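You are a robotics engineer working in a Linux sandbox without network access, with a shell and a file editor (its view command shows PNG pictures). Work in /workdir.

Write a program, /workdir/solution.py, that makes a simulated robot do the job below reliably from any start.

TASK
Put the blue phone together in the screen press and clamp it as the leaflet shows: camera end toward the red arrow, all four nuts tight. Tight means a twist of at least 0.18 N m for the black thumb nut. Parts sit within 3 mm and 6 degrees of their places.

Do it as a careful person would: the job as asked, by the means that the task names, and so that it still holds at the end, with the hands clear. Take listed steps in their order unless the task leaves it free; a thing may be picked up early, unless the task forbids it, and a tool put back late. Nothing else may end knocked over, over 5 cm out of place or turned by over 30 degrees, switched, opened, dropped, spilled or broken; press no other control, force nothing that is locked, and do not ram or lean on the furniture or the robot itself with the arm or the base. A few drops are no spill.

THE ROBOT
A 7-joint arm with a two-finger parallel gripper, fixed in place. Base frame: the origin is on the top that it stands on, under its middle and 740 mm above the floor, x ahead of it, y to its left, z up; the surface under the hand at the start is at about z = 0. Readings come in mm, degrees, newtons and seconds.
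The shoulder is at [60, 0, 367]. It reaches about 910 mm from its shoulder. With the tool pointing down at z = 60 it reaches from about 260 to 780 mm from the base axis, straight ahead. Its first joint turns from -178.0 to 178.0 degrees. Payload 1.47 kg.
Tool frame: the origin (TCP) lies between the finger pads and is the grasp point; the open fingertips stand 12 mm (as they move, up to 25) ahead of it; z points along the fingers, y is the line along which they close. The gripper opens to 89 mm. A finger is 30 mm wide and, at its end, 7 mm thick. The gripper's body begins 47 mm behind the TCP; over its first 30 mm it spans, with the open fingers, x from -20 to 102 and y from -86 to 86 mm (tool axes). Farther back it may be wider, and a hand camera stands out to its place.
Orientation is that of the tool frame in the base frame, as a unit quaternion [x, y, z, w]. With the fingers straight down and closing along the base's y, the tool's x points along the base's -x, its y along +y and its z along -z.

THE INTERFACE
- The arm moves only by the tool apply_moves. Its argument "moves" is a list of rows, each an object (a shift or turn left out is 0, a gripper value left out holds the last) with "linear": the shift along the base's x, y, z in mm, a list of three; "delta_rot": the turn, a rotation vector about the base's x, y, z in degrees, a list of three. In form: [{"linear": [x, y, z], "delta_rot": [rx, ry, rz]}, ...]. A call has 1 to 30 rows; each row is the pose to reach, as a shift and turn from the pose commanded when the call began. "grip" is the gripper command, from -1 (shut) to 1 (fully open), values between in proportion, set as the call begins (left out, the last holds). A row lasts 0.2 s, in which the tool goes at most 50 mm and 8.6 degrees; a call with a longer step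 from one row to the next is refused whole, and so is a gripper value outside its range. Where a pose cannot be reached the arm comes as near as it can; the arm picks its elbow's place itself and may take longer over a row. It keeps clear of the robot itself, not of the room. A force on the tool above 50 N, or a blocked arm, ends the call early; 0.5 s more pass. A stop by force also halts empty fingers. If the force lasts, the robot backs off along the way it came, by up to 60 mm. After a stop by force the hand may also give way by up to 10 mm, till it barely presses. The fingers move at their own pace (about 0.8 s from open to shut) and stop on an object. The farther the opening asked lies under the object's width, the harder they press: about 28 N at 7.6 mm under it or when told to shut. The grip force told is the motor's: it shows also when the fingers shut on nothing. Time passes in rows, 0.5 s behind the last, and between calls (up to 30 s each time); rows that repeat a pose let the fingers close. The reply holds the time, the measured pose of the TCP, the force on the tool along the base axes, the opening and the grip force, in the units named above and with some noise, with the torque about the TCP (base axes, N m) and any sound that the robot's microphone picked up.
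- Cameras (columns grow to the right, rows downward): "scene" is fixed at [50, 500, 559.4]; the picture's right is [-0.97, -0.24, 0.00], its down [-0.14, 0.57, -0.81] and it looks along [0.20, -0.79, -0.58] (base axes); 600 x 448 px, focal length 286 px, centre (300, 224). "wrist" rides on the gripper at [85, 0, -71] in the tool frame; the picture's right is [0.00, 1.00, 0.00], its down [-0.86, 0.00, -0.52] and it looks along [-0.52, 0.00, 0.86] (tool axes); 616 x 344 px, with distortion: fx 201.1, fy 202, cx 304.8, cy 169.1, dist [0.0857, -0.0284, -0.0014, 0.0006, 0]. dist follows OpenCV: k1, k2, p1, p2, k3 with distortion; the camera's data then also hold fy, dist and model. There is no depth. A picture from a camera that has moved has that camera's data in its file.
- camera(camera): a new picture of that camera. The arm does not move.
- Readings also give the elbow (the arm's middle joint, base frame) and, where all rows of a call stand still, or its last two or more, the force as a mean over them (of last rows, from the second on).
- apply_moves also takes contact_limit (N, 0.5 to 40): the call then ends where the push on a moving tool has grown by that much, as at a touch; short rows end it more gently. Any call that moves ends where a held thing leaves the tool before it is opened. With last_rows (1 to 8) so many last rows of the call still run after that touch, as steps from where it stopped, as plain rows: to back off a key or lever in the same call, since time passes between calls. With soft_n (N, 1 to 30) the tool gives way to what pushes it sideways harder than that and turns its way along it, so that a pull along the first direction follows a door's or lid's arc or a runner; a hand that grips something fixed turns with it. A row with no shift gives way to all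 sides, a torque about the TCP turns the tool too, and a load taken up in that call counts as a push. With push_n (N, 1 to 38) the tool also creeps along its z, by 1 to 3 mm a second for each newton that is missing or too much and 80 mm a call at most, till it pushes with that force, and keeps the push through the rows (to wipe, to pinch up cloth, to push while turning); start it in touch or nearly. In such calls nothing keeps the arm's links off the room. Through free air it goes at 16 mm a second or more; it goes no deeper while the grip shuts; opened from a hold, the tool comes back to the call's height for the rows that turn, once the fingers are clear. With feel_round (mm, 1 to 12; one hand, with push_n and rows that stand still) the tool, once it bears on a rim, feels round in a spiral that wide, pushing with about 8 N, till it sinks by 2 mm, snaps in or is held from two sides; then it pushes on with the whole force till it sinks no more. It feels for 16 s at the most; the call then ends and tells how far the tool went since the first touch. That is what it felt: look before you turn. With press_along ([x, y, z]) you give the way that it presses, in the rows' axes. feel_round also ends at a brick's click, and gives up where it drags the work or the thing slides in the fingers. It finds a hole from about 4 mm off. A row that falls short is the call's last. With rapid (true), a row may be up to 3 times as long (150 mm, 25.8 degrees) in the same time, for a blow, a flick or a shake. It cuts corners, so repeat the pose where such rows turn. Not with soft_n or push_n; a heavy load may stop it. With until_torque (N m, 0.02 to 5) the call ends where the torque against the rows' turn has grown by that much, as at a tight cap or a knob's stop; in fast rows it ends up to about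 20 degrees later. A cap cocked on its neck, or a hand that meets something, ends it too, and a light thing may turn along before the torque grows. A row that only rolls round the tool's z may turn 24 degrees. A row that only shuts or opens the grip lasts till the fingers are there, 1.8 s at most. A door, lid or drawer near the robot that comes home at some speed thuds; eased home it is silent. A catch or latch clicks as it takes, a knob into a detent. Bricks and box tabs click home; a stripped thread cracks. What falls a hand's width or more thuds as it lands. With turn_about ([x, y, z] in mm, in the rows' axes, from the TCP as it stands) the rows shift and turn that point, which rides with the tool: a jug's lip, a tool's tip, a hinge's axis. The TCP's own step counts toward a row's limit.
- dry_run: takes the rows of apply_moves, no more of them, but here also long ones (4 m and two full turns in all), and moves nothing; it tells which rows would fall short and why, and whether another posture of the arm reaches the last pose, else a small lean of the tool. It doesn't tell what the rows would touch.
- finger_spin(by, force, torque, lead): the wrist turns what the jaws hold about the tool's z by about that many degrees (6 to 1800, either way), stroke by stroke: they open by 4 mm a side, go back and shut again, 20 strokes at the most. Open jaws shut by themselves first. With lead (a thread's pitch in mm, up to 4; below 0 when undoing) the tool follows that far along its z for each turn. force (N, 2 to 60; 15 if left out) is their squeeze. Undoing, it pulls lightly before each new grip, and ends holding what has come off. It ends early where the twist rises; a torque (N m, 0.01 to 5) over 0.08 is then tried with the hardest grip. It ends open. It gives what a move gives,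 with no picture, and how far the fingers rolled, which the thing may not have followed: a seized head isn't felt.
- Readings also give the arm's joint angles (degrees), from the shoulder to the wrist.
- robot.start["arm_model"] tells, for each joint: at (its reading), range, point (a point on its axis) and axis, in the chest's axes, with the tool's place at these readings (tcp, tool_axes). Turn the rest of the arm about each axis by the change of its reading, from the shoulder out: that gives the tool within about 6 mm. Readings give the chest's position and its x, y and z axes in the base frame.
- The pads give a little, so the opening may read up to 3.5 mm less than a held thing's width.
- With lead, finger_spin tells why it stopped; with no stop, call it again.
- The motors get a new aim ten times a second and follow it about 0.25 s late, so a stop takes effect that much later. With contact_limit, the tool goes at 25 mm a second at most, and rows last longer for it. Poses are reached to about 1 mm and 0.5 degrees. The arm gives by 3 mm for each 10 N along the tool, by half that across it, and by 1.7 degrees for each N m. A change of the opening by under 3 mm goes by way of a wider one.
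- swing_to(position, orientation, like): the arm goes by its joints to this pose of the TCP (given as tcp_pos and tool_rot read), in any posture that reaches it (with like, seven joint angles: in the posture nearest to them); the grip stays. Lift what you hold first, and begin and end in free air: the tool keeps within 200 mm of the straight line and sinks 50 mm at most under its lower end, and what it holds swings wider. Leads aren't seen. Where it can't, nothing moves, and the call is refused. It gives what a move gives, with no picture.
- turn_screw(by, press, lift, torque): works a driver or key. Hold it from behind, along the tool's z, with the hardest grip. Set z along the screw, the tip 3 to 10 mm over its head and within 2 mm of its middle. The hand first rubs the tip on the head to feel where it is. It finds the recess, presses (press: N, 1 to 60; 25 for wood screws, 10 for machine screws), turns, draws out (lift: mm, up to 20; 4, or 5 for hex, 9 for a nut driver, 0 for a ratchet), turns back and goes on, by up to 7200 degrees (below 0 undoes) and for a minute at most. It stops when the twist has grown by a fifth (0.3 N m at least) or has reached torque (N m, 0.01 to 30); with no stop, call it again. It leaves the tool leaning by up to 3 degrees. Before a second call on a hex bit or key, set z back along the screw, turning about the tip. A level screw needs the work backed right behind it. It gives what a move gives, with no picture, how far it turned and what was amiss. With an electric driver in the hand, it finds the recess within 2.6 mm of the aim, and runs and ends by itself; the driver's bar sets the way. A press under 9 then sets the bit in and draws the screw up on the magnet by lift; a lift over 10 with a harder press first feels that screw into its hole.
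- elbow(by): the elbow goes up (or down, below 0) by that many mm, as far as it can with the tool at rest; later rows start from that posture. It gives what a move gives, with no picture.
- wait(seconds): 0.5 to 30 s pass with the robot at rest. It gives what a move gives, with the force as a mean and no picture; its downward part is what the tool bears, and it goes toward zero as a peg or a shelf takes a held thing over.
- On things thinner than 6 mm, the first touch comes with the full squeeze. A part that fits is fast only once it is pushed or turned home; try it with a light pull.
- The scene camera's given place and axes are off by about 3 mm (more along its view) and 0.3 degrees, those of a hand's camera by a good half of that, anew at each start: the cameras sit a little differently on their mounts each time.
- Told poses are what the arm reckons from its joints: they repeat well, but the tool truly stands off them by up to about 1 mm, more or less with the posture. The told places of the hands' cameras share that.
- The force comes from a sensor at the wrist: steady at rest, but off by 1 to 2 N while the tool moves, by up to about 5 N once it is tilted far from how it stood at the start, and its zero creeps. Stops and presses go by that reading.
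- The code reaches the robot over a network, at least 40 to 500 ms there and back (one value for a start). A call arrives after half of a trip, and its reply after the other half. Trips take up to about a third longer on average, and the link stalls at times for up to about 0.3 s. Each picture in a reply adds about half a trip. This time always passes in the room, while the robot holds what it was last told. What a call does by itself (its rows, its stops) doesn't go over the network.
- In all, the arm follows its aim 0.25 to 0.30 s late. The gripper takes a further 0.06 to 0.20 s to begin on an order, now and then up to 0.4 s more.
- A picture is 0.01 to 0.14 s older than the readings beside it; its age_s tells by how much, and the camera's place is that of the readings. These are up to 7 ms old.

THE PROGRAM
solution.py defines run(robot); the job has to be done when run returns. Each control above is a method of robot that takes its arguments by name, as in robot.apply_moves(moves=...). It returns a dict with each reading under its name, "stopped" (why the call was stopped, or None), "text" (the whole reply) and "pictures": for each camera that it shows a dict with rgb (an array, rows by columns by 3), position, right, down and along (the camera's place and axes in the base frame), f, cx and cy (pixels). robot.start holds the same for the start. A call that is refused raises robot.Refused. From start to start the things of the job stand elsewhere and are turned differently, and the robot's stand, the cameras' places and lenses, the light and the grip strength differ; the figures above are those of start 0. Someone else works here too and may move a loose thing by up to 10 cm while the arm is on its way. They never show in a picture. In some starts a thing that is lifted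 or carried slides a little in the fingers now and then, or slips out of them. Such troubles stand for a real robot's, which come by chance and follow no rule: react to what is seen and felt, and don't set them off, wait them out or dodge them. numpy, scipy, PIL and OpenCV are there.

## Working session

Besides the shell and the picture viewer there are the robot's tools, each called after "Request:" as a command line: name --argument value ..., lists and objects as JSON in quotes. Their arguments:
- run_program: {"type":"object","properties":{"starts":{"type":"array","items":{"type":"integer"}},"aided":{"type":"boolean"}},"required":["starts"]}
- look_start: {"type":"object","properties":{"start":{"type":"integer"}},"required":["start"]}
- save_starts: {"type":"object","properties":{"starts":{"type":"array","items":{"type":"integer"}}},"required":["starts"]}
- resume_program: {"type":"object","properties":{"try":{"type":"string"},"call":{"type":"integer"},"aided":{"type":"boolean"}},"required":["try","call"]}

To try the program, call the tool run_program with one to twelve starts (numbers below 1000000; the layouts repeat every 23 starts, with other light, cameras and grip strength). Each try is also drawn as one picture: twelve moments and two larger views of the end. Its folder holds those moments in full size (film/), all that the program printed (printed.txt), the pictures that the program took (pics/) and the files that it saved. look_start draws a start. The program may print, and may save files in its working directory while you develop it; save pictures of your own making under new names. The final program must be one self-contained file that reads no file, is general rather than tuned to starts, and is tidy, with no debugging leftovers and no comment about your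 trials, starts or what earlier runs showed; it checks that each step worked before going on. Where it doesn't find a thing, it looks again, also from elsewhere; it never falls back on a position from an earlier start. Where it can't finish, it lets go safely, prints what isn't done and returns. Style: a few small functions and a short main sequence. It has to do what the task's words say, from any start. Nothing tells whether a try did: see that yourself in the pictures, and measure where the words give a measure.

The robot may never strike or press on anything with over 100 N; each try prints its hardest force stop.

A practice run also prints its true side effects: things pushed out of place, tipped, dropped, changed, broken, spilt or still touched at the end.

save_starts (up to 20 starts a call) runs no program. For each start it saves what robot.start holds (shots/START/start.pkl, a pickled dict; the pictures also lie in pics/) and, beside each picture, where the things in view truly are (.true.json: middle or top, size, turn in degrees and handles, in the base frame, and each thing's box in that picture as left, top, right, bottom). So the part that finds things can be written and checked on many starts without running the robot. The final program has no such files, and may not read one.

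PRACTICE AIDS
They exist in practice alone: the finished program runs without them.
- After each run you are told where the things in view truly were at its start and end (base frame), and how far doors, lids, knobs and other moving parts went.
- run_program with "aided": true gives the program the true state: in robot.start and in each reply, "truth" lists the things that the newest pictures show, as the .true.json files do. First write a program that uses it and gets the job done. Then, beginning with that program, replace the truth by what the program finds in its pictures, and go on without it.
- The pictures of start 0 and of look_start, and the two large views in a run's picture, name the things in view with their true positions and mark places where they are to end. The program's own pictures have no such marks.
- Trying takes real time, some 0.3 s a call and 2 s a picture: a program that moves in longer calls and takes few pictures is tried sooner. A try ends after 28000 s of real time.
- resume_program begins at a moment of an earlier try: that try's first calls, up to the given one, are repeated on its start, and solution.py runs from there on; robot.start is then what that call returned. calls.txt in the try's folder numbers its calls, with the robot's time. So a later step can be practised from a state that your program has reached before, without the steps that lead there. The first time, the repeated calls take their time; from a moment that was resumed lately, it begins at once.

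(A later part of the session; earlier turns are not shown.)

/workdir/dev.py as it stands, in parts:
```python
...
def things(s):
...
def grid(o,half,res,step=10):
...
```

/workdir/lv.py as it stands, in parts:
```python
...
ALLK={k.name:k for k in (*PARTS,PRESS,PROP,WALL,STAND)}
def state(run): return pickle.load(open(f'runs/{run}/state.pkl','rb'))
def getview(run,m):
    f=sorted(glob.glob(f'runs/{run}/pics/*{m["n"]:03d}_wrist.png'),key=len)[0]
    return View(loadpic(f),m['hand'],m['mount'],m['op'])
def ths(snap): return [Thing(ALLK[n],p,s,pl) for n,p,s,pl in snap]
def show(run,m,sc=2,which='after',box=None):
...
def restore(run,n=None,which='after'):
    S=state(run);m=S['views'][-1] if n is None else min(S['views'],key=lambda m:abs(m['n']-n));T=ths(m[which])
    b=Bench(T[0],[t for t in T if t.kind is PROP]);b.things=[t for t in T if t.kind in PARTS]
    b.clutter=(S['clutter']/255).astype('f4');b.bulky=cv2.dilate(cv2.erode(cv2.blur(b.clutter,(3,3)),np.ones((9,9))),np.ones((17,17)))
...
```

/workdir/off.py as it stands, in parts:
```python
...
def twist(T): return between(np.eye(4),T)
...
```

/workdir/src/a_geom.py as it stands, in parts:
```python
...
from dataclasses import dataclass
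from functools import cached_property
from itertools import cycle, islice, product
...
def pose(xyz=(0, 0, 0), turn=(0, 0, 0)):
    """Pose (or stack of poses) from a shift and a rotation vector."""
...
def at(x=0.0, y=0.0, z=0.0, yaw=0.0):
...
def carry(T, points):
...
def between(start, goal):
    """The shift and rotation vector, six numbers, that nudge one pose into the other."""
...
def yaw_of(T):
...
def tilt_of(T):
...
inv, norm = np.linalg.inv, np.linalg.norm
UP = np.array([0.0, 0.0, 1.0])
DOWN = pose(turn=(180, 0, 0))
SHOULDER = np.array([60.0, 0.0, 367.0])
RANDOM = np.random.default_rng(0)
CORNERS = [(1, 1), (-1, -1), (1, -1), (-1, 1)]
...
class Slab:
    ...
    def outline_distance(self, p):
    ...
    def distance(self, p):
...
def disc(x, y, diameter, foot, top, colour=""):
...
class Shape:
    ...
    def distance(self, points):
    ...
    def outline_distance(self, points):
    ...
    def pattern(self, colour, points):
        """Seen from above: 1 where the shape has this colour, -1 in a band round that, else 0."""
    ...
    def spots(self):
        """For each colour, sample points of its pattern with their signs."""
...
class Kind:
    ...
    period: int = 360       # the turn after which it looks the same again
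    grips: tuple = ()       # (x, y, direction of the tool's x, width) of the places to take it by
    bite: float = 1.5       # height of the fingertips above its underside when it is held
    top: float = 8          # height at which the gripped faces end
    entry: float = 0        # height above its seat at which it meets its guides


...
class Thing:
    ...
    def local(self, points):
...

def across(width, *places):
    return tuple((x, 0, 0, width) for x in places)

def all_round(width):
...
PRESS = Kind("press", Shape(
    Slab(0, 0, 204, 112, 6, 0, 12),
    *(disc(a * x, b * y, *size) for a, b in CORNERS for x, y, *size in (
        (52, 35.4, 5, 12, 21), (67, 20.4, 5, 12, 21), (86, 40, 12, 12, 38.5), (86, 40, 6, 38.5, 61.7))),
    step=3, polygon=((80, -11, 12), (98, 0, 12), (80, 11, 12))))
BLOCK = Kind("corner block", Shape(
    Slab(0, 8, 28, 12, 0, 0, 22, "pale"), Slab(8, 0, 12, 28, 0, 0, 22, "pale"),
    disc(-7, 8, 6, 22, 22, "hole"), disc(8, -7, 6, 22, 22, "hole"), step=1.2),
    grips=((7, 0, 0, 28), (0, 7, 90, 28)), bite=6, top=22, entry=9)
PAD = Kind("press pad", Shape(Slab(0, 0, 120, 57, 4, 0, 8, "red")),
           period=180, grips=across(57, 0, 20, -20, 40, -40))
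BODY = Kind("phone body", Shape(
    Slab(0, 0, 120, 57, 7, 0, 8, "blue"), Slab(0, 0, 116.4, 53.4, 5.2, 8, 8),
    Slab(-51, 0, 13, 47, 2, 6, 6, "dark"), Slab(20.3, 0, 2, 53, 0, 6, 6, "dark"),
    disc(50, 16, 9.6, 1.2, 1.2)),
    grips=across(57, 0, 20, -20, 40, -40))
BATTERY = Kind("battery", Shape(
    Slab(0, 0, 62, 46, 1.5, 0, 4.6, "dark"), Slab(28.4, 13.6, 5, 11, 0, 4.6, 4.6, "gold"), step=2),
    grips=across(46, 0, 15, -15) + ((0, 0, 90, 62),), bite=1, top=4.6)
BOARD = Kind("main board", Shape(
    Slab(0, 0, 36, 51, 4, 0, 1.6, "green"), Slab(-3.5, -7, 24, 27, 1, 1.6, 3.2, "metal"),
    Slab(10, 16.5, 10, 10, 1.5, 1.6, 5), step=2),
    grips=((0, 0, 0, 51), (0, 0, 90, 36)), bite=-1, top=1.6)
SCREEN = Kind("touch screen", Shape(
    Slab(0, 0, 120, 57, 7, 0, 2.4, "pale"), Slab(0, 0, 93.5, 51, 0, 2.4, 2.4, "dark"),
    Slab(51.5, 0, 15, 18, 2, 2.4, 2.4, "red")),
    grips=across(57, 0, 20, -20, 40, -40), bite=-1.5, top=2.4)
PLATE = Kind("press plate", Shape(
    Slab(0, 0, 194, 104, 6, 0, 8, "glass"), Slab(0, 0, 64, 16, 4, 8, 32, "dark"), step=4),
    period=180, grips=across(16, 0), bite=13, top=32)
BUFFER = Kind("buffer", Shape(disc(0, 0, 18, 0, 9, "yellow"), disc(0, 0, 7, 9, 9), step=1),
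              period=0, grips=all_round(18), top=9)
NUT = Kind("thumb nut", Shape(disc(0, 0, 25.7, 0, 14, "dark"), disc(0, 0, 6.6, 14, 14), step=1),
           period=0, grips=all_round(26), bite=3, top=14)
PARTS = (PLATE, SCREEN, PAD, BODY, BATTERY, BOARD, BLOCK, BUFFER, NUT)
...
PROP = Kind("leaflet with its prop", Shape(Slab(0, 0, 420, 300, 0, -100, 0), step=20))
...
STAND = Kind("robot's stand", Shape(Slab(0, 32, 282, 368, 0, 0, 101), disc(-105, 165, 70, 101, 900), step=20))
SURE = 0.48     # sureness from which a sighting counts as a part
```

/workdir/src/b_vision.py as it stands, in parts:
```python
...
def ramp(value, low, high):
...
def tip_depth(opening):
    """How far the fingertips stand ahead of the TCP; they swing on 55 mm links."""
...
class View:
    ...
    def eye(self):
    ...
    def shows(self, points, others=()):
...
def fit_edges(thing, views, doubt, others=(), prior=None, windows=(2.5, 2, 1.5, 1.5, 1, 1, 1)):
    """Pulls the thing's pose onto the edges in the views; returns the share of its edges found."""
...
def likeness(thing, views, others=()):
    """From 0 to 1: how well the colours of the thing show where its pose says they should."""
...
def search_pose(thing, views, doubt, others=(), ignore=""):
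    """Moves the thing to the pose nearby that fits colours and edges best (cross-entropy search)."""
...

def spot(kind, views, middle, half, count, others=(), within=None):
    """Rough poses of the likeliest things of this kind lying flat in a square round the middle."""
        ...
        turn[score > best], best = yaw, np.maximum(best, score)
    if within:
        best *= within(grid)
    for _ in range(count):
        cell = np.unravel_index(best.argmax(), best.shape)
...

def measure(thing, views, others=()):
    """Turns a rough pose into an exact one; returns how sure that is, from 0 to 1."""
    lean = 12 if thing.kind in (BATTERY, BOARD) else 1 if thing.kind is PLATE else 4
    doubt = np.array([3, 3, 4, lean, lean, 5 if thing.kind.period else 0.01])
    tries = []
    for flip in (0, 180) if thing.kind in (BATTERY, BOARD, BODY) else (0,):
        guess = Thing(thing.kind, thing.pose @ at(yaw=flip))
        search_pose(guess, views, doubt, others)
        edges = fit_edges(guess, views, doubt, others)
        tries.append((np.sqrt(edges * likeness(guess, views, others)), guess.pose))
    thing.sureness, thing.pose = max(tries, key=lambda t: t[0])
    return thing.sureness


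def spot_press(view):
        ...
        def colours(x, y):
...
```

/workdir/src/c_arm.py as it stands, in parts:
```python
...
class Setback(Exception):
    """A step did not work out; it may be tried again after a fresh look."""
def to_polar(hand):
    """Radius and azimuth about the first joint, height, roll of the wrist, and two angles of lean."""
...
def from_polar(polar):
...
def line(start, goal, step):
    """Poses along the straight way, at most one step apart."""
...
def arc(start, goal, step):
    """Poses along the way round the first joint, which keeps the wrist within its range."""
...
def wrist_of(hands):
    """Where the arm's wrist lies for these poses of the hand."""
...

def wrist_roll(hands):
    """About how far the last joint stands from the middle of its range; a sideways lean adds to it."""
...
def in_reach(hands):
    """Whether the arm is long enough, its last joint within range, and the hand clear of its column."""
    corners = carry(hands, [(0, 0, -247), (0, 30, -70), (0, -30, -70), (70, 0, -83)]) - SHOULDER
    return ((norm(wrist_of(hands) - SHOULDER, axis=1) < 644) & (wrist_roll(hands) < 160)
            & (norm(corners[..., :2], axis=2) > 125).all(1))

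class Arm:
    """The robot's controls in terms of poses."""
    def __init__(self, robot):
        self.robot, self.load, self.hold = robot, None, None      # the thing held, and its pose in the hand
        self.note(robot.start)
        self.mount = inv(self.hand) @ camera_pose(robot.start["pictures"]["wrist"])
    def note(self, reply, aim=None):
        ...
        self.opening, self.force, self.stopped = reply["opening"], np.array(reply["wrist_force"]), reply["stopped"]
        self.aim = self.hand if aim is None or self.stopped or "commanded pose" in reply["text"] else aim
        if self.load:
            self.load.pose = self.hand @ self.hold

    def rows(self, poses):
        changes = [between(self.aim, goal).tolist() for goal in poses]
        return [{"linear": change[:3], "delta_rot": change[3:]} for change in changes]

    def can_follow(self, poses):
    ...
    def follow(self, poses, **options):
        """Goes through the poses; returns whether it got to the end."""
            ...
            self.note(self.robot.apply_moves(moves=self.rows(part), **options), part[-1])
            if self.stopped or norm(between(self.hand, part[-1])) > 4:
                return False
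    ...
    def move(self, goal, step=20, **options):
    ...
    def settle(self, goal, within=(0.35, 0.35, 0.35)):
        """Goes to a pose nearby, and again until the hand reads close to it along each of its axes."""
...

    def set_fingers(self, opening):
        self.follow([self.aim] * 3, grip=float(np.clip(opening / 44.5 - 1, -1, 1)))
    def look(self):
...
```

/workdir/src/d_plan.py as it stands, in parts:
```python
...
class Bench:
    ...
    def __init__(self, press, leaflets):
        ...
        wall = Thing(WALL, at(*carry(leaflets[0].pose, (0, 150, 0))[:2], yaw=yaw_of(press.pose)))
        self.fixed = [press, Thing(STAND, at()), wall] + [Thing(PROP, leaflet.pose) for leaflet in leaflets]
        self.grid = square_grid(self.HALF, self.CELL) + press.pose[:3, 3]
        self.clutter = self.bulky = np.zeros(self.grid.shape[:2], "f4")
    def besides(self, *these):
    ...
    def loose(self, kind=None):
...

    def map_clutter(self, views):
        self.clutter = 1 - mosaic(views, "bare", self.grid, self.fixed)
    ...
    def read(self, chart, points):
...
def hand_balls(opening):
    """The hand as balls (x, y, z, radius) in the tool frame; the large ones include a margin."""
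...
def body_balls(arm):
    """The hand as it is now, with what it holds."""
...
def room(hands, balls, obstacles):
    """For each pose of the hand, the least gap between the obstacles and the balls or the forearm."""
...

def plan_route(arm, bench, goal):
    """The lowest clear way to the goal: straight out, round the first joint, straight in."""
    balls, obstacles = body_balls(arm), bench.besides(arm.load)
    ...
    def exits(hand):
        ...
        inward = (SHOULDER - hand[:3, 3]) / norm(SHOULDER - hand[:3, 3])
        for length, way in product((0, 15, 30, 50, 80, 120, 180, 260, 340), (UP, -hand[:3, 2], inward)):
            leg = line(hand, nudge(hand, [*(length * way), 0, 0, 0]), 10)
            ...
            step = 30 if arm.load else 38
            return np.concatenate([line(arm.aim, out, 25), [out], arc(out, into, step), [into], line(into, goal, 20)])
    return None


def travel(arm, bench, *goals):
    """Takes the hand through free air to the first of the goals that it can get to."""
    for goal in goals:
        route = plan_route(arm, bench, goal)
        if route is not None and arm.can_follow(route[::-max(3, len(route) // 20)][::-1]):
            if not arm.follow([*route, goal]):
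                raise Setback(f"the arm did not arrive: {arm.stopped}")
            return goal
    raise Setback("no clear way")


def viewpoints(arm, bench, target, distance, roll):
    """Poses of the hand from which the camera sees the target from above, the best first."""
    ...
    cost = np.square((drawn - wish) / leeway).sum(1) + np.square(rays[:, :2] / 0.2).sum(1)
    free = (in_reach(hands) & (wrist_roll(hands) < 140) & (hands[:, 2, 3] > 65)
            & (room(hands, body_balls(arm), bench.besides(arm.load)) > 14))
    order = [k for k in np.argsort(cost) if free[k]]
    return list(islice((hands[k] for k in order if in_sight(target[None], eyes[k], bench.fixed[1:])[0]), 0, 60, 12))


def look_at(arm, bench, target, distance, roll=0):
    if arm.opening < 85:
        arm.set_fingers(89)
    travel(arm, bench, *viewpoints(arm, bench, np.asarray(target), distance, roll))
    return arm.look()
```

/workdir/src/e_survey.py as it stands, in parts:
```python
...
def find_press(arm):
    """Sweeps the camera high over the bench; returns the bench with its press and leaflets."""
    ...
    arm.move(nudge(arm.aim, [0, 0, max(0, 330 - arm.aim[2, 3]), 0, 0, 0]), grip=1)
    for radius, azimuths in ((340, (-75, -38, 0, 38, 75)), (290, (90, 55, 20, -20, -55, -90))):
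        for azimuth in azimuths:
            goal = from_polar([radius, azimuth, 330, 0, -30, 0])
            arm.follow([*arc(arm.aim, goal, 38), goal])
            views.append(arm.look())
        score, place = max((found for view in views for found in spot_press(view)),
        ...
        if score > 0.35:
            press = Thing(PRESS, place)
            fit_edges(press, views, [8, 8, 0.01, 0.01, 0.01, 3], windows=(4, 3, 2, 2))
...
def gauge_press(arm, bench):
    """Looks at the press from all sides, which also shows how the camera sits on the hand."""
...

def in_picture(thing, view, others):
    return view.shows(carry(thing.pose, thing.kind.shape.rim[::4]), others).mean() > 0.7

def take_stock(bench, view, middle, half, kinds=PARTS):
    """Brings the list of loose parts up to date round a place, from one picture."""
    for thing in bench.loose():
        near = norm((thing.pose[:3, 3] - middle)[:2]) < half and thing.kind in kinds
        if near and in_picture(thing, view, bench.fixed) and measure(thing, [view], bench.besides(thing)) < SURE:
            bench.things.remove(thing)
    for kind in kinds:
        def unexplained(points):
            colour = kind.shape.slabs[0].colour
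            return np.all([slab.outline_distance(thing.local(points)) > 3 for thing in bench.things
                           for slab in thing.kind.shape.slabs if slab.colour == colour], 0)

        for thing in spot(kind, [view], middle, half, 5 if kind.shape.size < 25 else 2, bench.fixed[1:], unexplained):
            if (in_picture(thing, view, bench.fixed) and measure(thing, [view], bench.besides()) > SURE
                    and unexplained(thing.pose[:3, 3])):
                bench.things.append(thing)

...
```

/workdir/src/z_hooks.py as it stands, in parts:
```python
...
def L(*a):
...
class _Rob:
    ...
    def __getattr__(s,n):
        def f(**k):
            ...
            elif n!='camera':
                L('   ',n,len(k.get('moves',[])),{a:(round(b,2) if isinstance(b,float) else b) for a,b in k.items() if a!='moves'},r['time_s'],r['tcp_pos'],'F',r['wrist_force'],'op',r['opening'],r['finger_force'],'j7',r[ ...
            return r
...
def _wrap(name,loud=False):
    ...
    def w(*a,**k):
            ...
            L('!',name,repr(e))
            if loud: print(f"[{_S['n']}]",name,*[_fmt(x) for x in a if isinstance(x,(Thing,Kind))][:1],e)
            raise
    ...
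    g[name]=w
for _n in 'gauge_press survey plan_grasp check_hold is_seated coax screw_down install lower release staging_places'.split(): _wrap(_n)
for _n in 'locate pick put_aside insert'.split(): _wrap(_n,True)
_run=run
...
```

View /workdir/tmp/a.png

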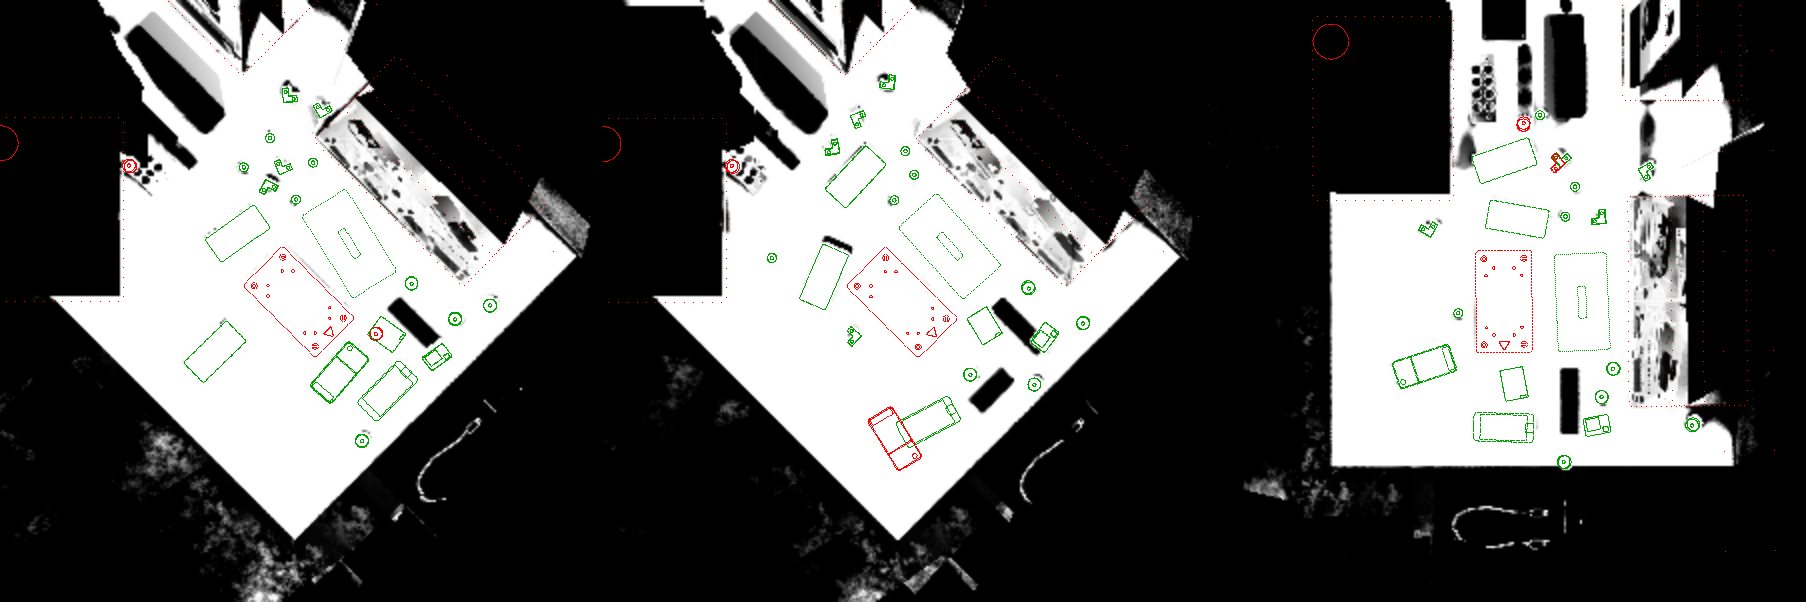

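```bash
cd /workdir && ls runs/012_start5/pics | grep "wrist.png" | tr '\n' ' '; python3 - <<'EOF'
import pickle
print([m['n'] for m in pickle.load(open('runs/012_start5/state.pkl','rb'))['views']])
def sub(f,*pairs):
    s=open(f).read()
    for a,b in pairs:
        assert s.count(a)==1,(f,a,s.count(a));s=s.replace(a,b)
    open(f,'w').write(s)
open('ed.py','w').write('''import re,glob
def _find(a):
    fs=[f for f in sorted(glob.glob('/workdir/src/*.py')) if a in open(f).read()]
    assert len(fs)==1,(a,fs);return fs[0]
def sub(a,b):
    f=_find(a);s=open(f).read();assert s.count(a)==1,(a,s.count(a));open(f,'w').write(s.replace(a,b))
def put(name,text):
    """replace a top-level def/class"""
    key=name if name.startswith('class ') else 'def '+name+'('
    f=_find('\\n'+key);s=open(f).read();a=s.index('\\n'+key)+1
    m=re.search(r'\\n\\n\\n(?=\\S)',s[a:]);b=a+m.start() if m else len(s.rstrip('\\n'))
    new=s[:a]+text.strip('\\n')+s[b:] if text.strip() else s[:a].rstrip('\\n')+s[b:]
    open(f,'w').write(new)
''')
from ed import sub,put
put('in_picture','''
def share_in_picture(thing, view, others):
    points = thing.kind.shape.spots[thing.kind.shape.slabs[0].colour][0]
    return view.shows(carry(thing.pose, points), others).mean()


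def same_patch(thing, other):
    """Whether the thing claims a patch of colour that belongs to the other."""
    colour = thing.kind.shape.slabs[0].colour
    points, sign = thing.kind.shape.spots[colour]
    points = other.local(carry(thing.pose, points[sign > 0]))
    stacked = other.placed and points[:, 2].mean() > other.kind.shape.colours.get(colour, 0) + 3
    return not stacked and (other.kind.shape.pattern(colour, points) > 0).mean() > 0.25
''')
put('take_stock','''
def take_stock(bench, view, middle, half, kinds=PARTS):
    """Brings the list of loose parts up to date round a place, from one picture."""
    for kind in kinds:
        known = [thing for thing in bench.loose(kind) if abs(thing.pose[:2, 3] - middle[:2]).max() < half
                 and share_in_picture(thing, view, bench.screens) > 0.93]
        bench.things = [thing for thing in bench.things if thing not in known]
        sightings = list(spot(kind, [view], middle, half, bench.screens))
        sightings += [old for old in known if all(apart(old, new) > 4 for new in sightings)]
        for thing in sightings:
            share = share_in_picture(thing, view, bench.screens)
            if share > 0.6:
                others = [other for other in bench.besides() if other.kind is not kind]
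                thing.sureness = measure(thing, [view], others) * share
                bench.admit(thing)
''')
sub('''    def map_clutter(''','''    def admit(self, thing):
        """Notes a sighting, unless a surer one explains the same patch."""
        rivals = [other for other in self.things if same_patch(thing, other) or same_patch(other, thing)]
        if thing.sureness > SURE and all(thing.sureness > r.sureness and not r.placed for r in rivals):
            self.things = [other for other in self.things if other not in rivals] + [thing]

    def map_clutter(''')
sub('''        self.fixed = [press, Thing(STAND, at()), wall] + [Thing(PROP, leaflet.pose) for leaflet in leaflets]
''','''        self.screens = [Thing(STAND, at()), wall] + [Thing(PROP, leaflet.pose) for leaflet in leaflets]
        self.fixed = [press] + self.screens
''')
sub("bench.fixed[1:])[0])","bench.screens)[0])")
sub('''def across(''','''def apart(thing, other):
    return norm((thing.pose - other.pose)[:2, 3])


def across(''')
sub("def spot(kind, views, middle, half, count, others=(), within=None):","def spot(kind, views, middle, half, others=()):")
sub('''    if within:
        best *= within(grid)
    for _ in range(count):''','''    for _ in range(6 if shape.size < 25 else 3):''')
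put('measure','''
def measure(thing, views, others=()):
    """Turns a rough pose into an exact one; returns how sure that is, from 0 to 1."""
    rough, doubt, thing.sureness = thing.pose, doubt_about(thing.kind), 0
    for turn in (0, *thing.kind.lookalike):
        guess = Thing(thing.kind, rough @ at(yaw=turn))
        search_pose(guess, views, doubt, others)
        sureness = np.sqrt(fit_edges(guess, views, doubt, others) * likeness(guess, views, others))
        if sureness > thing.sureness:
            thing.sureness, thing.pose = sureness, guess.pose
        if not 0.25 < thing.sureness < 0.8:
            break
    return thing.sureness
''')
sub('''def measure(''','''def doubt_about(kind):
    """How far a loose part may be from its rough pose; light flat ones often lean on something."""
    lean = 12 if kind in (BATTERY, BOARD) else 1 if kind is PLATE else 4
    return np.array([3, 3, 4, lean, lean, 5 if kind.period else 0.01])


def measure(''')
sub("    grips: tuple = () ","    lookalike: tuple = ()   # turns after which it looks nearly the same\n    grips: tuple = () ")
sub("    grips=((7, 0, 0, 28)","    lookalike=(90, -90, 180), grips=((7, 0, 0, 28)")
sub('''    disc(50, 16, 9.6, 1.2, 1.2)),
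    grips''','''    disc(50, 16, 9.6, 1.2, 1.2)),
    lookalike=(180,), grips''')
sub("    grips=across(46","    lookalike=(180,), grips=across(46")
sub("    grips=((0, 0, 0, 51)","    lookalike=(180,), grips=((0, 0, 0, 51)")
sub('''        self.aim = self.hand if aim is None or self.stopped or "commanded pose" in reply["text"] else aim
''','''        self.elbow = np.array(reply["elbow"])
        self.arrived = not (aim is None or self.stopped or "commanded pose" in reply["text"]
                            or norm(between(self.hand, aim)) > 4)
        self.aim = aim if self.arrived else self.hand
''')
sub("            if self.stopped or norm(between(self.hand, part[-1])) > 4:","            if not self.arrived:")
sub('''    def set_fingers(''','''    def lift_elbow(self):
        """Brings the elbow back up when it has wandered to one side."""
        sideways = np.cross(UP, wrist_of(self.hand) - SHOULDER)
        if abs((self.elbow - SHOULDER) @ sideways) > 70 * norm(sideways):
            with suppress(self.robot.Refused):
                self.note(self.robot.elbow(by=200), self.aim)

    def set_fingers(''')
sub('''    return ((norm(wrist_of(hands) - SHOULDER, axis=1) < 644) & (wrist_roll(hands) < 160)
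            & (norm(corners[..., :2], axis=2) > 125).all(1))''','''    return ((stretch(hands) > 112) & (stretch(hands) < 644) & (wrist_roll(hands) < 160)
            & (norm(corners[..., :2], axis=2) > 125).all(1))''')
sub('''def wrist_roll(''','''def stretch(hands):
    return norm(wrist_of(hands) - SHOULDER, axis=-1)


def wrist_roll(''')
sub("free = (in_reach(hands) & (wrist_roll(hands) < 140) & (hands[:, 2, 3] > 65)","cost += 12 * ramp(norm((wrist_of(hands) - SHOULDER)[:, :2], axis=1), 190, 120)\n    free = (in_reach(hands) & (wrist_roll(hands) < 140) & (hands[:, 2, 3] > 65)")
sub('''        for length, way in product((0, 15, 30, 50, 80, 120, 180, 260, 340), (UP, -hand[:3, 2], inward)):''','''        outward = carry(at(yaw=to_polar(hand)[1]), (0.6, 0, 0.8))
        ways = (UP, -hand[:3, 2], inward if stretch(hand) > 220 else outward)
        for length, way in product((0, 15, 30, 50, 80, 120, 180, 260, 340), ways):''')
sub("def plan_route(arm, bench, goal):\n    \"\"\"The lowest clear way to the goal:","def routes(arm, bench, goal):\n    \"\"\"Clear ways to the goal, the lowest first:")
sub('''            return np.concatenate([line(arm.aim, out, 25), [out], arc(out, into, step), [into], line(into, goal, 20)])
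    return None
''','''            yield np.concatenate([line(arm.aim, out, 25), [out], arc(out, into, step), [into], line(into, goal, 20)])
''')
put('travel','''
def travel(arm, bench, *goals):
    """Takes the hand through free air to the first of the goals that it can get to."""
    for goal in goals:
        for route in islice(routes(arm, bench, goal), 0, 11, 5):
            if arm.can_follow(route[::-max(3, len(route) // 20)][::-1]):
                if not arm.follow([*route, goal]):
                    raise Setback(f"the arm did not arrive: {arm.stopped}")
                arm.lift_elbow()
                return goal
    raise Setback("no clear way")
''')
sub("((340, (-75, -38, 0, 38, 75)), (290, (90, 55, 20, -20, -55, -90)))","((410, (-75, -38, 0, 38, 75)), (370, (90, 55, 20, -20, -55, -90)))")
sub('''            goal = from_polar([radius, azimuth, 330, 0, -30, 0])
            arm.follow([*arc(arm.aim, goal, 38), goal])
''','''            goal = from_polar([radius, azimuth, 330, 0, -24, 0])
            arm.follow([*arc(arm.aim, goal, 38), goal])
            arm.lift_elbow()
''')
sub("*[t[:110]","r['text'].split('time_s')[0][:150],*[t[:110]")
EOF
```

```text
000_wrist.png 004_wrist.png 006_wrist.png 009_wrist.png 011_wrist.png 014_wrist.png 022_wrist.png 026_wrist.png 029_wrist.png 033_wrist.png 036_wrist.png 040_wrist.png 043_wrist.png 047_wrist.png 051_wrist.png 065_wrist.png 069_wrist.png 073_wrist.png 077_wrist.png 086_wrist.png 090_wrist.png 094_wrist.png 098_wrist.png 102_wrist.png 105_wrist.png 109_wrist.png 113_wrist.png 117_wrist.png 120_wrist.png 124_wrist.png 128_wrist.png 131_wrist.png 135_wrist.png 139_wrist.png 142_wrist.png [3, 5, 7, 9, 11, 18, 21, 24, 27, 30, 33, 36, 39, 42, 55, 58, 61, 64, 72, 75, 78, 81, 84, 87, 90, 93, 96, 99, 102, 105, 108, 111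, 114, 117]
```

```bash
cd /workdir && cat > src/f_grasp.py <<'EOF'


# ---------------------------------------------------------------- choosing a grasp

@dataclass
class Seat:
    """Where a part belongs, in the frame of the press or of the phone body."""
    kind: Kind
    place: np.ndarray
    holder: Kind = PRESS

    def base(self, bench):
        return next(thing for thing in bench.besides() if thing.kind is self.holder and thing.placed)

    def poses(self, base):
        return base.pose @ self.place @ pose(turn=np.arange(0, 360, self.kind.period or 15)[:, None] * UP)

    def hands(self, base, hold):
        """Poses of the hand from which a part held like this is let go."""
        tips = carry(inv(hold), finger_corners(self.kind.grips[0][3]))[:, 2].min()
        return at(z=max(0, self.kind.rim - tips)) @ self.poses(base) @ inv(hold)


SEATS = [
    *(Seat(BLOCK, at(59 * a, 27.4 * b, 12, np.angle(a + b * 1j, deg=True) - 45)) for a, b in CORNERS),
    Seat(PAD, at(z=12)), Seat(BODY, at(z=20)),
    Seat(BATTERY, at(-12.6, 0, 1.2), BODY), Seat(BOARD, at(39.7, 0, 1.2), BODY),
    Seat(SCREEN, at(z=28)), Seat(PAD, at(z=30.4)), Seat(PLATE, at(z=38.4)),
    *(Seat(kind, at(86 * a, 40 * b, z)) for kind, z in ((BUFFER, 46.4), (NUT, 55.4)) for a, b in CORNERS)]


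@dataclass
class Grasp:
    hand: np.ndarray
    width: float
    opening: float
    direct: bool        # whether the part can go to its seat without being put down on the way
    cost: float


def finger_corners(width):
    return [(15 * a, (width / 2 + 5) * b, tip_depth(width)) for a, b in CORNERS]


@cache
def grasp_table(kind):
    """For each width: poses of the hand in the part's frame, their costs, and which are square."""
    table = {}
    slants = [(roll, pitch) for roll in (0, 7, -7, 14, -14, 21, -21) for pitch in range(-48, 49, 12 if roll else 4)]
    for (x, y, direction, width), flip, (roll, pitch) in product(kind.grips, (0, 180), slants):
        low_corner = -np.sign(pitch)
        for anchor in low_corner * np.array([0, 7, 12]) if pitch else (0, 4, -4, 8, -8, 11.5, -11.5):
            local = (at(x, y, kind.bite, direction + flip) @ DOWN @ pose(turn=(roll, 0, 0))
                     @ pose(turn=(0, pitch, 0)) @ at(-anchor, 0, -tip_depth(width)))
            cost = abs(roll) / 3 + abs(pitch) / 10 + (np.hypot(x, y) / 25) ** 2 + (anchor / 10) ** 2 * (not pitch)
            square = not (roll or pitch or (anchor and kind is NUT))
            table.setdefault(width, []).append((local, cost, square))
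    return {width: [np.array(column) for column in zip(*rows)] for width, rows in table.items()}


def grip_depth(thing, hands, width):
    """How far the part reaches in between the finger pads, from their nearest edge."""
    x, up = np.array(list(product((0, 5, -5, 9, -9, 12, -12, 13.5, -13.5), np.arange(0.6, 7, 0.4)))).T
    depths = []
    for side in (1, -1):
        points = np.c_[x, np.full(len(x), side * (width / 2 - 2)), tip_depth(width) - up]
        inside = thing.kind.shape.distance(thing.local(carry(hands, points))) < 0
        depths.append((inside * np.minimum(up, 15 - abs(x))).max(1))
    return np.min(depths, 0)


def strain(hands):
    """A cost for poses near the limits of the arm."""
    return 4 * ramp(wrist_roll(hands), 135, 160) + ramp(stretch(hands), 632, 644) + 2 * ramp(stretch(hands), 160, 112)


def seat_hands(bench, seat, hold, width):
    """Those poses for letting go at the seat that are in reach and leave the fingers room, best first."""
    hands = seat.hands(seat.base(bench), hold)
    gaps = room(hands, hand_balls(width + 4), [thing for thing in bench.besides() if thing.placed] + bench.screens)
    good = in_reach(hands) & (wrist_roll(hands) < 150) & (gaps > -0.4)
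    return hands[good][np.argsort(wrist_roll(hands[good]) - 20 * gaps[good].clip(0, 3))]


def plan_grasp(bench, thing, seat, obstacles, near=None):
    """The best way to take a part, or None; seat is where it is to go next, if anywhere."""
    best, wanted = None, min(6, thing.kind.top - max(thing.kind.bite, 0.2))
    for width, (local, cost, square) in grasp_table(thing.kind).items():
        hands = thing.pose @ local
        hands[:, 2, 3] -= np.minimum(carry(hands, finger_corners(width))[..., 2].min(1) - (wanted > 3), 0)
        cost = cost + strain(hands) + 100 * ~(in_reach(hands) & in_reach(hands @ STAND_OFF))
        for failed in bench.failed_grasps:
            cost += 3 * ramp(unlike(hands, failed), 30, 5)
        if near:
            cost += ramp(unlike(hands, near.hand), 3, 12)
        for batch in np.array_split(np.argsort(cost), len(cost) // 60):
            if cost[batch[0]] > (best.cost if best else 50):
                break
            depth = grip_depth(thing, hands[batch], width) / wanted
            crowding, openings = crowding_of(bench, hands[batch], width, obstacles)
            totals = cost[batch] + crowding + 8 * ramp(depth, 0.95, 0.4) + 100 * (depth < 0.4)
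            for k, total, opening in sorted(zip(batch, totals, openings), key=lambda row: row[1]):
                if total < (best.cost if best else 50):
                    direct = bool(seat and square[k] and len(seat_hands(bench, seat, inv(local[k]), width)))
                    grasp = Grasp(hands[k], width, opening, direct, total + 5 * (not direct))
                    best = grasp if not best or grasp.cost < best.cost else best
    return best


def unlike(hands, hand):
    """How much poses differ, counting a degree like a millimetre."""
    return norm((hands - hand)[..., :3, :] * [40, 40, 40, 1], axis=(-2, -1))


def crowding_of(bench, hands, width, obstacles):
    """For each grasp: a cost for how tight the way in is, and the opening that suits it best."""
    openings, costs = width + np.array([12, 7, 4]), []
    for opening, cost in zip(openings, (0, 0.8, 2.5)):
        balls = hand_balls(opening)
        gap = np.min([room(hands @ at(z=-back), balls, obstacles) for back in (0, 15, 35)], 0)
        centres = carry(hands, balls[:, :3])
        low, clutter = centres[..., 2] - balls[:, 3], bench.read(bench.clutter, centres)
        costs.append(cost + 4 * ramp(gap, 3.5, 0) + 100 * (gap < 0) + (clutter * (low < 12)).sum(1) / 4
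                     + (clutter * bench.read(bench.bulky, centres) * (low < 75) * (balls[:, 3] > 10)).sum(1) / 3)
    return np.min(costs, 0), openings[np.argmin(costs, 0)]


def in_the_way(bench, thing):
    """A loose part that has to be moved before this one can be taken, or None."""
    neighbours = [other for other in bench.loose() if other is not thing and other.sureness > 0.6]
    for other in neighbours:
        rim = thing.local(carry(other.pose, other.kind.shape.rim))
        over = rim[thing.kind.shape.outline_distance(rim) < -2.5]
        if len(over) and over[:, 2].mean() > thing.kind.shape.slabs[0].top / 2 + 1:
            return other
    if neighbours and not plan_grasp(bench, thing, None, bench.besides(thing)):
        grasp = plan_grasp(bench, thing, None, bench.besides(thing, *neighbours))
        if grasp:
            return min(neighbours, key=lambda other: room(grasp.hand[None], hand_balls(grasp.opening), [other])[0])
    return None


def free_places(arm, bench):
    """Poses of the hand that lay what it holds flat on a free patch of the bench, best first."""
    size = arm.load.kind.shape.size
    blocked = bench.clutter > 0.5
    for thing in bench.besides(arm.load, *bench.screens):
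        blocked |= thing.kind.shape.outline_distance(thing.local(bench.grid)) < 2
    space = cv2.distanceTransform((~blocked).astype("u1"), cv2.DIST_L2, 5) * bench.CELL - size
    cells = RANDOM.permutation(np.argwhere(space > min(10, space.max() - 8)))[:1500]
    cells = tuple(np.resize(cells, (1500, 2)).T)
    flat = pose(bench.grid[cells], RANDOM.uniform(-180, 180, (1500, 1)) * UP)
    hands, again = flat @ inv(arm.hold), flat @ at(z=25) @ DOWN
    cost = (unlike(hands, arm.hand) / 150 + 3 * ramp(space[cells], 40, 10) + 3 * ramp(wrist_roll(hands), 100, 150)
            + 5 * ramp(abs(stretch(again) - 410), 130, 230) + 5 * ramp(abs(stretch(hands) - 410), 130, 230))
    if arm.load.kind.period == 360:
        cost += 3 * ramp(abs(wrist_roll(again) - 90), 30, 70)
    good = in_reach(hands) & (room(hands, hand_balls(89), bench.besides(arm.load)) > 8)
    return hands[good][np.argsort(cost[good])][:40:8]
EOF
cat > src/g_handle.py <<'EOF'


# ---------------------------------------------------------------- handling parts

def lay_flat(thing, views, others):
    """Takes the noise out of the pose of a part that lies level."""
    if tilt_of(thing.pose) < (3 if thing.kind.shape.size > 25 else 7):
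        x, y, z = thing.pose[:3, 3]
        thing.pose = at(x, y, z * (z > 2.5), yaw_of(thing.pose))
        fit_edges(thing, views, doubt_about(thing.kind) * [1, 1, 0.001 + (z > 2.5), 1e-4, 1e-4, 1], others)


def inspect(arm, bench, thing):
    """Looks down on where a part was last seen; returns the view, and the part as it lies now."""
    middle = thing.pose[:3, 3] * (1 - UP)
    view = look_at(arm, bench, middle, 130 + 1.2 * thing.kind.shape.size, RANDOM.uniform(-30, 30))
    take_stock(bench, view, middle, 125)
    found = min(bench.loose(thing.kind), key=lambda other: apart(thing, other), default=None)
    if not found or apart(thing, found) > 20:
        raise Setback(f"the {thing.kind.name} is not where it was")
    if measure(found, [view], bench.besides(found)) < SURE:
        bench.things.remove(found)
        raise Setback(f"that is no {thing.kind.name}")
    lay_flat(found, [view], bench.besides(found))
    return view, found


def choose(arm, bench, seat):
    """The loose part to use for a seat: one that lies in the press, else the surest and handiest."""
    def effort(thing):
        grasp = plan_grasp(bench, thing, seat, bench.besides(thing))
        astray = PRESS.shape.outline_distance(bench.press.local(thing.pose[:3, 3])) < 0
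        return min(grasp.cost if grasp else 15, 15) + 40 * ramp(thing.sureness, 0.75, 0.5) - 20 * astray

    if not bench.loose(seat.kind):
        survey(arm, bench)
    if not bench.loose(seat.kind):
        raise Setback(f"no {seat.kind.name} is to be seen")
    return min(bench.loose(seat.kind), key=effort)


def close_in(arm, bench, thing, seat, views):
    """Brings the open hand to just short of a part, measuring it again there; returns the grasp."""
    others, last = bench.besides(thing), None
    for _ in range(6):
        grasp = plan_grasp(bench, thing, seat, others, last)
        if not grasp:
            break
        if last and unlike(grasp.hand, last.hand) < 9:
            return grasp
        arm.set_fingers(grasp.opening)
        if travel(arm, bench, [grasp.hand @ STAND_OFF], then=inv(STAND_OFF)) is None:
            bench.failed_grasps.append(grasp.hand)
            continue
        views, last, now = views[-1:] + [arm.look()], grasp, copy(thing)
        if measure(now, views[-1:], others) < 0.4 or apart(now, thing) > 7:
            raise Setback(f"the {thing.kind.name} has moved")
        measure(thing, views, others)
        lay_flat(thing, views, others)
    raise Setback(f"no way to take the {thing.kind.name}")


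def pick(arm, bench, thing, grasp):
    """Goes in, feeling for the bench if the part is thin, closes the fingers and lifts."""
    flush = carry(grasp.hand, finger_corners(grasp.width))[:, 2].min() < 0.5
    if abs(arm.opening - grasp.opening) > 2:
        arm.set_fingers(grasp.opening)
    way = line(grasp.hand @ STAND_OFF, grasp.hand, 3.5)
    arm.follow([grasp.hand @ STAND_OFF, *way, *(at(z=-z) @ grasp.hand for z in (1.5, 3, 4.5) * flush)], contact_limit=4)
    if arm.arrived and not thing.kind.period:
        arm.settle(grasp.hand, (0.3, 1, 1))
    if (arm.hand - grasp.hand)[2, 3] < 2.5:
        arm.set_fingers(grasp.width - 10)
        if -4 < arm.opening - grasp.width < 2:
            arm.load, arm.hold = thing, inv(grasp.hand) @ thing.pose
            arm.hold[[0, 2], 3] -= carry(inv(grasp.hand), arm.hand[:3, 3])[[0, 2]] * (not flush)
            arm.move(at(z=14) @ arm.aim, step=5)
            return
        arm.set_fingers(grasp.opening)
    bench.failed_grasps.append(grasp.hand)
    arm.move(grasp.hand @ STAND_OFF)
    raise Setback(f"the fingers missed the {thing.kind.name}")


def check_hold(arm):
    """Measures how the part sits in the fingers now; returns the view."""
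    view = arm.look()
    from_hand = copy(view)
    from_hand.hand = at()
    turn = 0.4 if arm.load.kind.period else 0.01
    same, slid = Thing(arm.load.kind, arm.hold), Thing(arm.load.kind, arm.hold)
    same.sureness = fit_edges(same, [from_hand], [1, 0.2, 0.15, 0.1, 0.1, turn])
    search_pose(slid, [from_hand], np.array([3.5, 0.3, 3, 0.5, 6, turn]), ignore="pale")
    slid.sureness = fit_edges(slid, [from_hand], [3, 0.2, 3, 0.5, 4, turn])
    arm.hold = slid.pose if slid.sureness > same.sureness + 0.12 else same.pose
    arm.load.pose = arm.hand @ arm.hold
    return view


def release(arm, bench):
    """Opens the fingers as far as there is room, and draws the hand back."""
    thing, arm.load = arm.load, None
    gaps = [gap for gap in (12, 7) if room(arm.hand[None], hand_balls(arm.opening + gap), bench.besides(thing))[0] > 0]
    arm.set_fingers(arm.opening + max(gaps, default=4.5))
    arm.move(arm.aim @ STAND_OFF, step=12)


def put_aside(arm, bench):
    """Lays the held part on a free patch of the bench."""
    above = travel(arm, bench, at(z=22) @ free_places(arm, bench), lower=22)
    if above is None:
        raise Setback(f"no place to put the {arm.load.kind.name} down")
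    arm.move(at(z=-26) @ above, step=2.5, contact_limit=3)
    release(arm, bench)


def aim_at_seat(arm, bench, seat):
    """From a picture of the held part over its seat: the pose of the hand that seats it."""
    view, known = check_hold(arm), seat.base(bench)
    base = copy(known)
    fit_edges(base, [view], [0.3, 0.3, 0.1, 0.02, 0.02, 0.05], bench.besides(known), windows=(2, 1.5, 1, 1))
    hands = seat.hands(base, arm.hold)
    return hands[unlike(hands, arm.hand).argmin()]


def insert(arm, bench, seat):
    """Carries the held part over its seat and lowers it in, feeling for the way if it catches."""
    kind = seat.kind
    hands = seat_hands(bench, seat, arm.hold, arm.opening)[:3]
    clear = kind.mouth + 9 - (hands @ arm.hold)[:, 2, 3].min(initial=kind.mouth)
    if travel(arm, bench, at(z=clear) @ hands, lower=clear) is None:
        raise Setback(f"the {kind.name} does not get to its place as it is held")
    for _ in range(3):
        goal = aim_at_seat(arm, bench, seat)
        arm.move(at(z=clear - 3) @ goal, contact_limit=6)
        if seat.holder is BODY:
            arm.move(goal, step=2, contact_limit=3)
            return arm.settle(goal, (0.2, 0.4, 0.5))
        arm.move(at(z=-2) @ goal, step=2, contact_limit=4)
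        if kind is NUT:
            return None
        if (arm.hand - goal)[2, 3] > 1.5:
            arm.follow([arm.aim] * 3, push_n=8, feel_round=3)
        if (arm.hand - goal)[2, 3] < 2.2:
            return None
        arm.move(at(z=clear + (goal - arm.hand)[2, 3]) @ arm.hand, step=6)
    raise Setback(f"the {kind.name} does not go in")


def spin_tight(arm):
    """Turns the nut under the hand until the twist says that it is tight."""
    for _ in range(6):
        arm.note(arm.robot.finger_spin(by=1800, lead=1.0, torque=TIGHT))
        if arm.stopped:
            break
    tight = "torque asked" in (arm.stopped or "")
    arm.move(arm.aim @ STAND_OFF, step=12)
    return tight


def misfit(arm, bench, thing, seat):
    """Looks at a part from two sides; returns its offset from the seat, 1 being as much as is allowed."""
    views, base = [arm.look()], seat.base(bench)
    roll = np.clip(to_polar(arm.hand)[3], -90, 90)
    views.append(look_at(arm, bench, thing.pose[:3, 3], 130 + 1.2 * thing.kind.shape.size, roll))
    if measure(thing, views, bench.besides(thing, base)) < 0.4:
        return np.inf
    off = min((between(place, thing.pose) for place in seat.poses(base)), key=norm)
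    return max(norm(off[:3]) / 2.6, norm(off[3:5]) / 5, abs(off[5]) / 5 * bool(thing.kind.period))


def recover(arm, bench):
    """After a setback: puts down what is held, and looks for what was lost."""
    with suppress(Setback):
        if arm.load:
            put_aside(arm, bench)
    with suppress(Setback):
        if arm.lost:
            middle = arm.lost.pose[:3, 3] * (1 - UP)
            bench.things.remove(arm.lost)
            arm.lost = None
            arm.move(arm.aim @ STAND_OFF)
            take_stock(bench, look_at(arm, bench, middle, 260), middle, 160)


def try_to_fill(arm, bench, seat):
    """One go at a seat; returns whether it is filled. Moving a part aside takes a go of its own."""
    view, thing = inspect(arm, bench, choose(arm, bench, seat))
    blocker = in_the_way(bench, thing)
    if blocker:
        view, thing = inspect(arm, bench, blocker)
    grasp = close_in(arm, bench, thing, None if blocker else seat, [view])
    pick(arm, bench, thing, grasp)
    if not grasp.direct:
        put_aside(arm, bench)
        return False
    insert(arm, bench, seat)
    if seat.kind is NUT:
        arm.load = None
        spin_tight(arm)
        thing.pose = seat.poses(bench.press)[0]
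    else:
        release(arm, bench)
        thing.pose[2, 3] = seat.poses(seat.base(bench))[0, 2, 3]
    thing.placed = misfit(arm, bench, thing, seat) < 1
    return thing.placed


def fill(arm, bench, seat):
    reason = "it does not sit right"
    for _ in range(10):
        try:
            if try_to_fill(arm, bench, seat):
                return
        except Setback as setback:
            reason = setback
            recover(arm, bench)
    raise Setback(reason)


def run(robot):
    arm, to_do = Arm(robot), list(SEATS)
    try:
        bench = find_press(arm)
        gauge_press(arm, bench)
        survey(arm, bench)
        while to_do:
            fill(arm, bench, to_do[0])
            to_do.pop(0)
    except Setback as setback:
        print(f"Not done: {', '.join(seat.kind.name for seat in to_do)} ({setback}).")
EOF
python3 - <<'EOF'
from ed import *
sub("from functools import cached_property","from functools import cache, cached_property")
sub("    entry: float = 0        # height above its seat at which it meets its guides\n","    mouth: float = 34       # height above the bench at which it meets its guides in the press\n    rim: float = 0          # height above its seat below which the fingertips cannot go\n")
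sub("top=22, entry=9","top=22, mouth=21")
sub("bite=1, top=4.6","bite=1, top=4.6, mouth=30, rim=7.6")
sub("bite=-1, top=1.6","bite=-1.2, top=1.6, mouth=32, rim=7.6")
sub("bite=13, top=32","bite=13, top=32, mouth=62")
sub("all_round(18), top=9","all_round(18), top=9, mouth=62")
sub("bite=3, top=14","bite=3, top=14, mouth=62")
sub("SURE = 0.48 ","TIGHT = 0.25    # N m; the nuts need 0.18\nSTAND_OFF = at(z=-35)\nSURE = 0.48 ")
sub("press = Thing(PRESS, place)","press = Thing(PRESS, place, placed=True)")
sub('''        self.robot, self.load, self.hold = robot, None, None      # the thing held, and its pose in the hand
''','''        self.robot = robot
        self.load = self.hold = self.lost = None    # the part held, its pose in the hand, a part that fell
''')
sub('''        if self.load:
            self.load.pose = self.hand @ self.hold
''','''        if self.load:
            self.load.pose = self.hand @ self.hold
            if reply["finger_force"] < 3 or "left" in (self.stopped or ""):
                self.load, self.lost = None, self.load
                raise Setback(f"the {self.lost.kind.name} slipped out of the fingers")
''')
put('travel','''
def travel(arm, bench, goals, lower=0, then=np.eye(4)):
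    """Goes through free air to the first goal that it can get to and go on from; returns it, or None."""
    for goal in goals:
        for route in islice(routes(arm, bench, goal), 0, 11, 5):
            if arm.can_follow([*route[::-max(3, len(route) // 20)][::-1], at(z=-lower) @ goal @ then]):
                if not arm.follow([*route, goal]):
                    raise Setback(f"the arm did not arrive: {arm.stopped}")
                arm.lift_elbow()
                return goal
    return None
''')
sub('''    travel(arm, bench, *viewpoints(arm, bench, np.asarray(target), distance, roll))
''','''    if travel(arm, bench, viewpoints(arm, bench, target, distance, roll)) is None:
        raise Setback("no place to look from")
    if arm.opening < 85:
        arm.set_fingers(89)
''')
sub('''roll=0):
    if arm.opening < 85:
        arm.set_fingers(89)
''','''roll=0):
''')
sub("room(hands, body_balls(arm), bench.besides(arm.load)) > 14","room(hands, hand_balls(89), bench.besides()) > 14")
sub("'gauge_press survey plan_grasp check_hold is_seated coax screw_down install lower release staging_places'","'gauge_press survey plan_grasp misfit coax spin_tight release inspect close_in pick put_aside insert aim_at_seat recover in_the_way fill'")
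sub("for _n in 'locate pick put_aside insert'.split(): _wrap(_n,True)",'''_wrap('try_to_fill',True)
_ch=check_hold
def check_hold(arm):
    h=arm.hold;v=_ch(arm);L('   hold',tw(h),'change',between(h,arm.hold))
    for t in _S['reply'].get('truth') or []:
        c=t.get('centre',t.get('middle'))
        if c and arm.load.kind.name in t['name'] and norm(c-arm.load.pose[:3,3])<30: L('   true',c,t['yaw'],t['tilt'],t['foot_top_z'],'mine',tw(arm.load.pose))
    return v''')
sub("*[_fmt(x) for x in a if isinstance(x,(Thing,Kind))][:1],e)","e)")
sub('''print(f"[{_S['n']}]",name,e)''','''print(f"[{_S['n']}]",e)''')
s=open('lv.py').read()
s=s.replace('''sorted(glob.glob(f'runs/{run}/pics/*{m["n"]:03d}_wrist.png'),key=len)[0]''','''sorted(glob.glob(f'runs/{run}/pics/*_wrist.png'),key=lambda f:int(os.path.basename(f).split('_')[0]))[m['k']+1]''')
s=s.replace("def state(run): return pickle.load(open(f'runs/{run}/state.pkl','rb'))","@cache\ndef state(run):\n    S=pickle.load(open(f'runs/{run}/state.pkl','rb'))\n    for k,m in enumerate(S['views']): m['k']=k\n    return S")
s=s.replace("b.things=[t for t in T if t.kind in PARTS]","b.things=[t for t in T if t.kind in PARTS];b.press.placed=True")
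open('lv.py','w').write(s)
EOF
cat > t5.py <<'EOF'
from lv import *
print(str(state('012_start0')['views'][5]['truth'])[:300])
for run in sys.argv[1:]:
    a,b,m=restore(run)
    for t in b.things:
        if t.sureness<.57: continue
        if tilt_of(t.pose)<5 and t.pose[2,3]<3: t.pose=at(*t.pose[:2,3],0,yaw_of(t.pose))
        t0=time.time();seat=next(s for s in SEATS if s.kind is t.kind);g=plan_grasp(b,t,seat,b.besides(t));w=in_the_way(b,t)
        if not g or g.cost>3 or w: print(t.kind.name,twist(t.pose).round(),g and (twist(inv(t.pose)@g.hand@DOWN).round(),g.opening-g.width,g.direct,round(g.cost,1),to_polar(g.hand).round()),w and w.kind.name,'%.1fs'%(time.time()-t0))
EOF
python3 t5.py 012_start0 012_start5 012_start11
```

```text
[{'name': 'cream corner block', 'centre': [431.0, 74.0, 11.0], 'size': [28.0, 28.0, 22.0], 'yaw': 61.0, 'tilt': 0, 'foot_top_z': [0.0, 22.0]}, {'name': 'cream corner block', 'centre': [474.0, 261.0, 11.0], 'size': [28.0, 28.0, 22.0], 'yaw': -175.0, 'tilt': 0, 'foot_top_z': [0.0, 22.0]}, {'name': 'cr
thumb nut [154. 119.  -4.  -8. -12.  -1.] None None 3.1s
corner block [ 539.  235.    0.   -0.   -0. -149.] (array([  0.,   0.,  30.,  13., -13.,  89.]), np.int64(12), False, np.float64(7.2), array([534.,  26.,  30., -85.,  -1., -16.])) None 0.6s
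corner block [ 473.  262.    0.   -0.   -0. -175.] (array([ 7.,  0., 31., -0.,  0., -0.]), np.int64(12), True, np.float64(3.3), array([483.,  33.,  31., 152.,   0.,   0.])) None 0.3s
corner block [ 460.  121.    0.   -0.   -0. -157.] (array([  7.,   0.,  31.,  -0.,  -0., 180.]), np.int64(12), False, np.float64(5.1), array([411.,  17.,  31.,   7.,   0.,  -0.])) None 0.4s
thumb nut [ 874. -160.    0.    0.    0.   -0.] (array([-11.,   0.,  30.,  -0., -40.,   0.]), np.int64(12), False, np.float64(9.3), array([819., -11.,  30.,  14., -39.,   9.])) None 0.2sTraceback (most recent call last):
  File "/workdir/t5.py", line 8, in <module>
    t0=time.time();seat=next(s for s in SEATS if s.kind is t.kind);g=plan_grasp(b,t,seat,b.besides(t));w=in_the_way(b,t)
                                                                     ~~~~~~~~~~^^^^^^^^^^^^^^^^^^^^^^^
  File "src/f_grasp.py", line 104, in plan_grasp
    direct = bool(seat and square[k] and len(seat_hands(bench, seat, inv(local[k]), width)))
                                             ~~~~~~~~~~^^^^^^^^^^^^^^^^^^^^^^^^^^^^^^^^^^^
  File "src/f_grasp.py", line 79, in seat_hands
    hands = seat.hands(seat.base(bench), hold)
                       ~~~~~~~~~^^^^^^^
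  File "src/f_grasp.py", line 13, in base
    return next(thing for thing in bench.besides() if thing.kind is self.holder and thing.placed)
StopIteration
```

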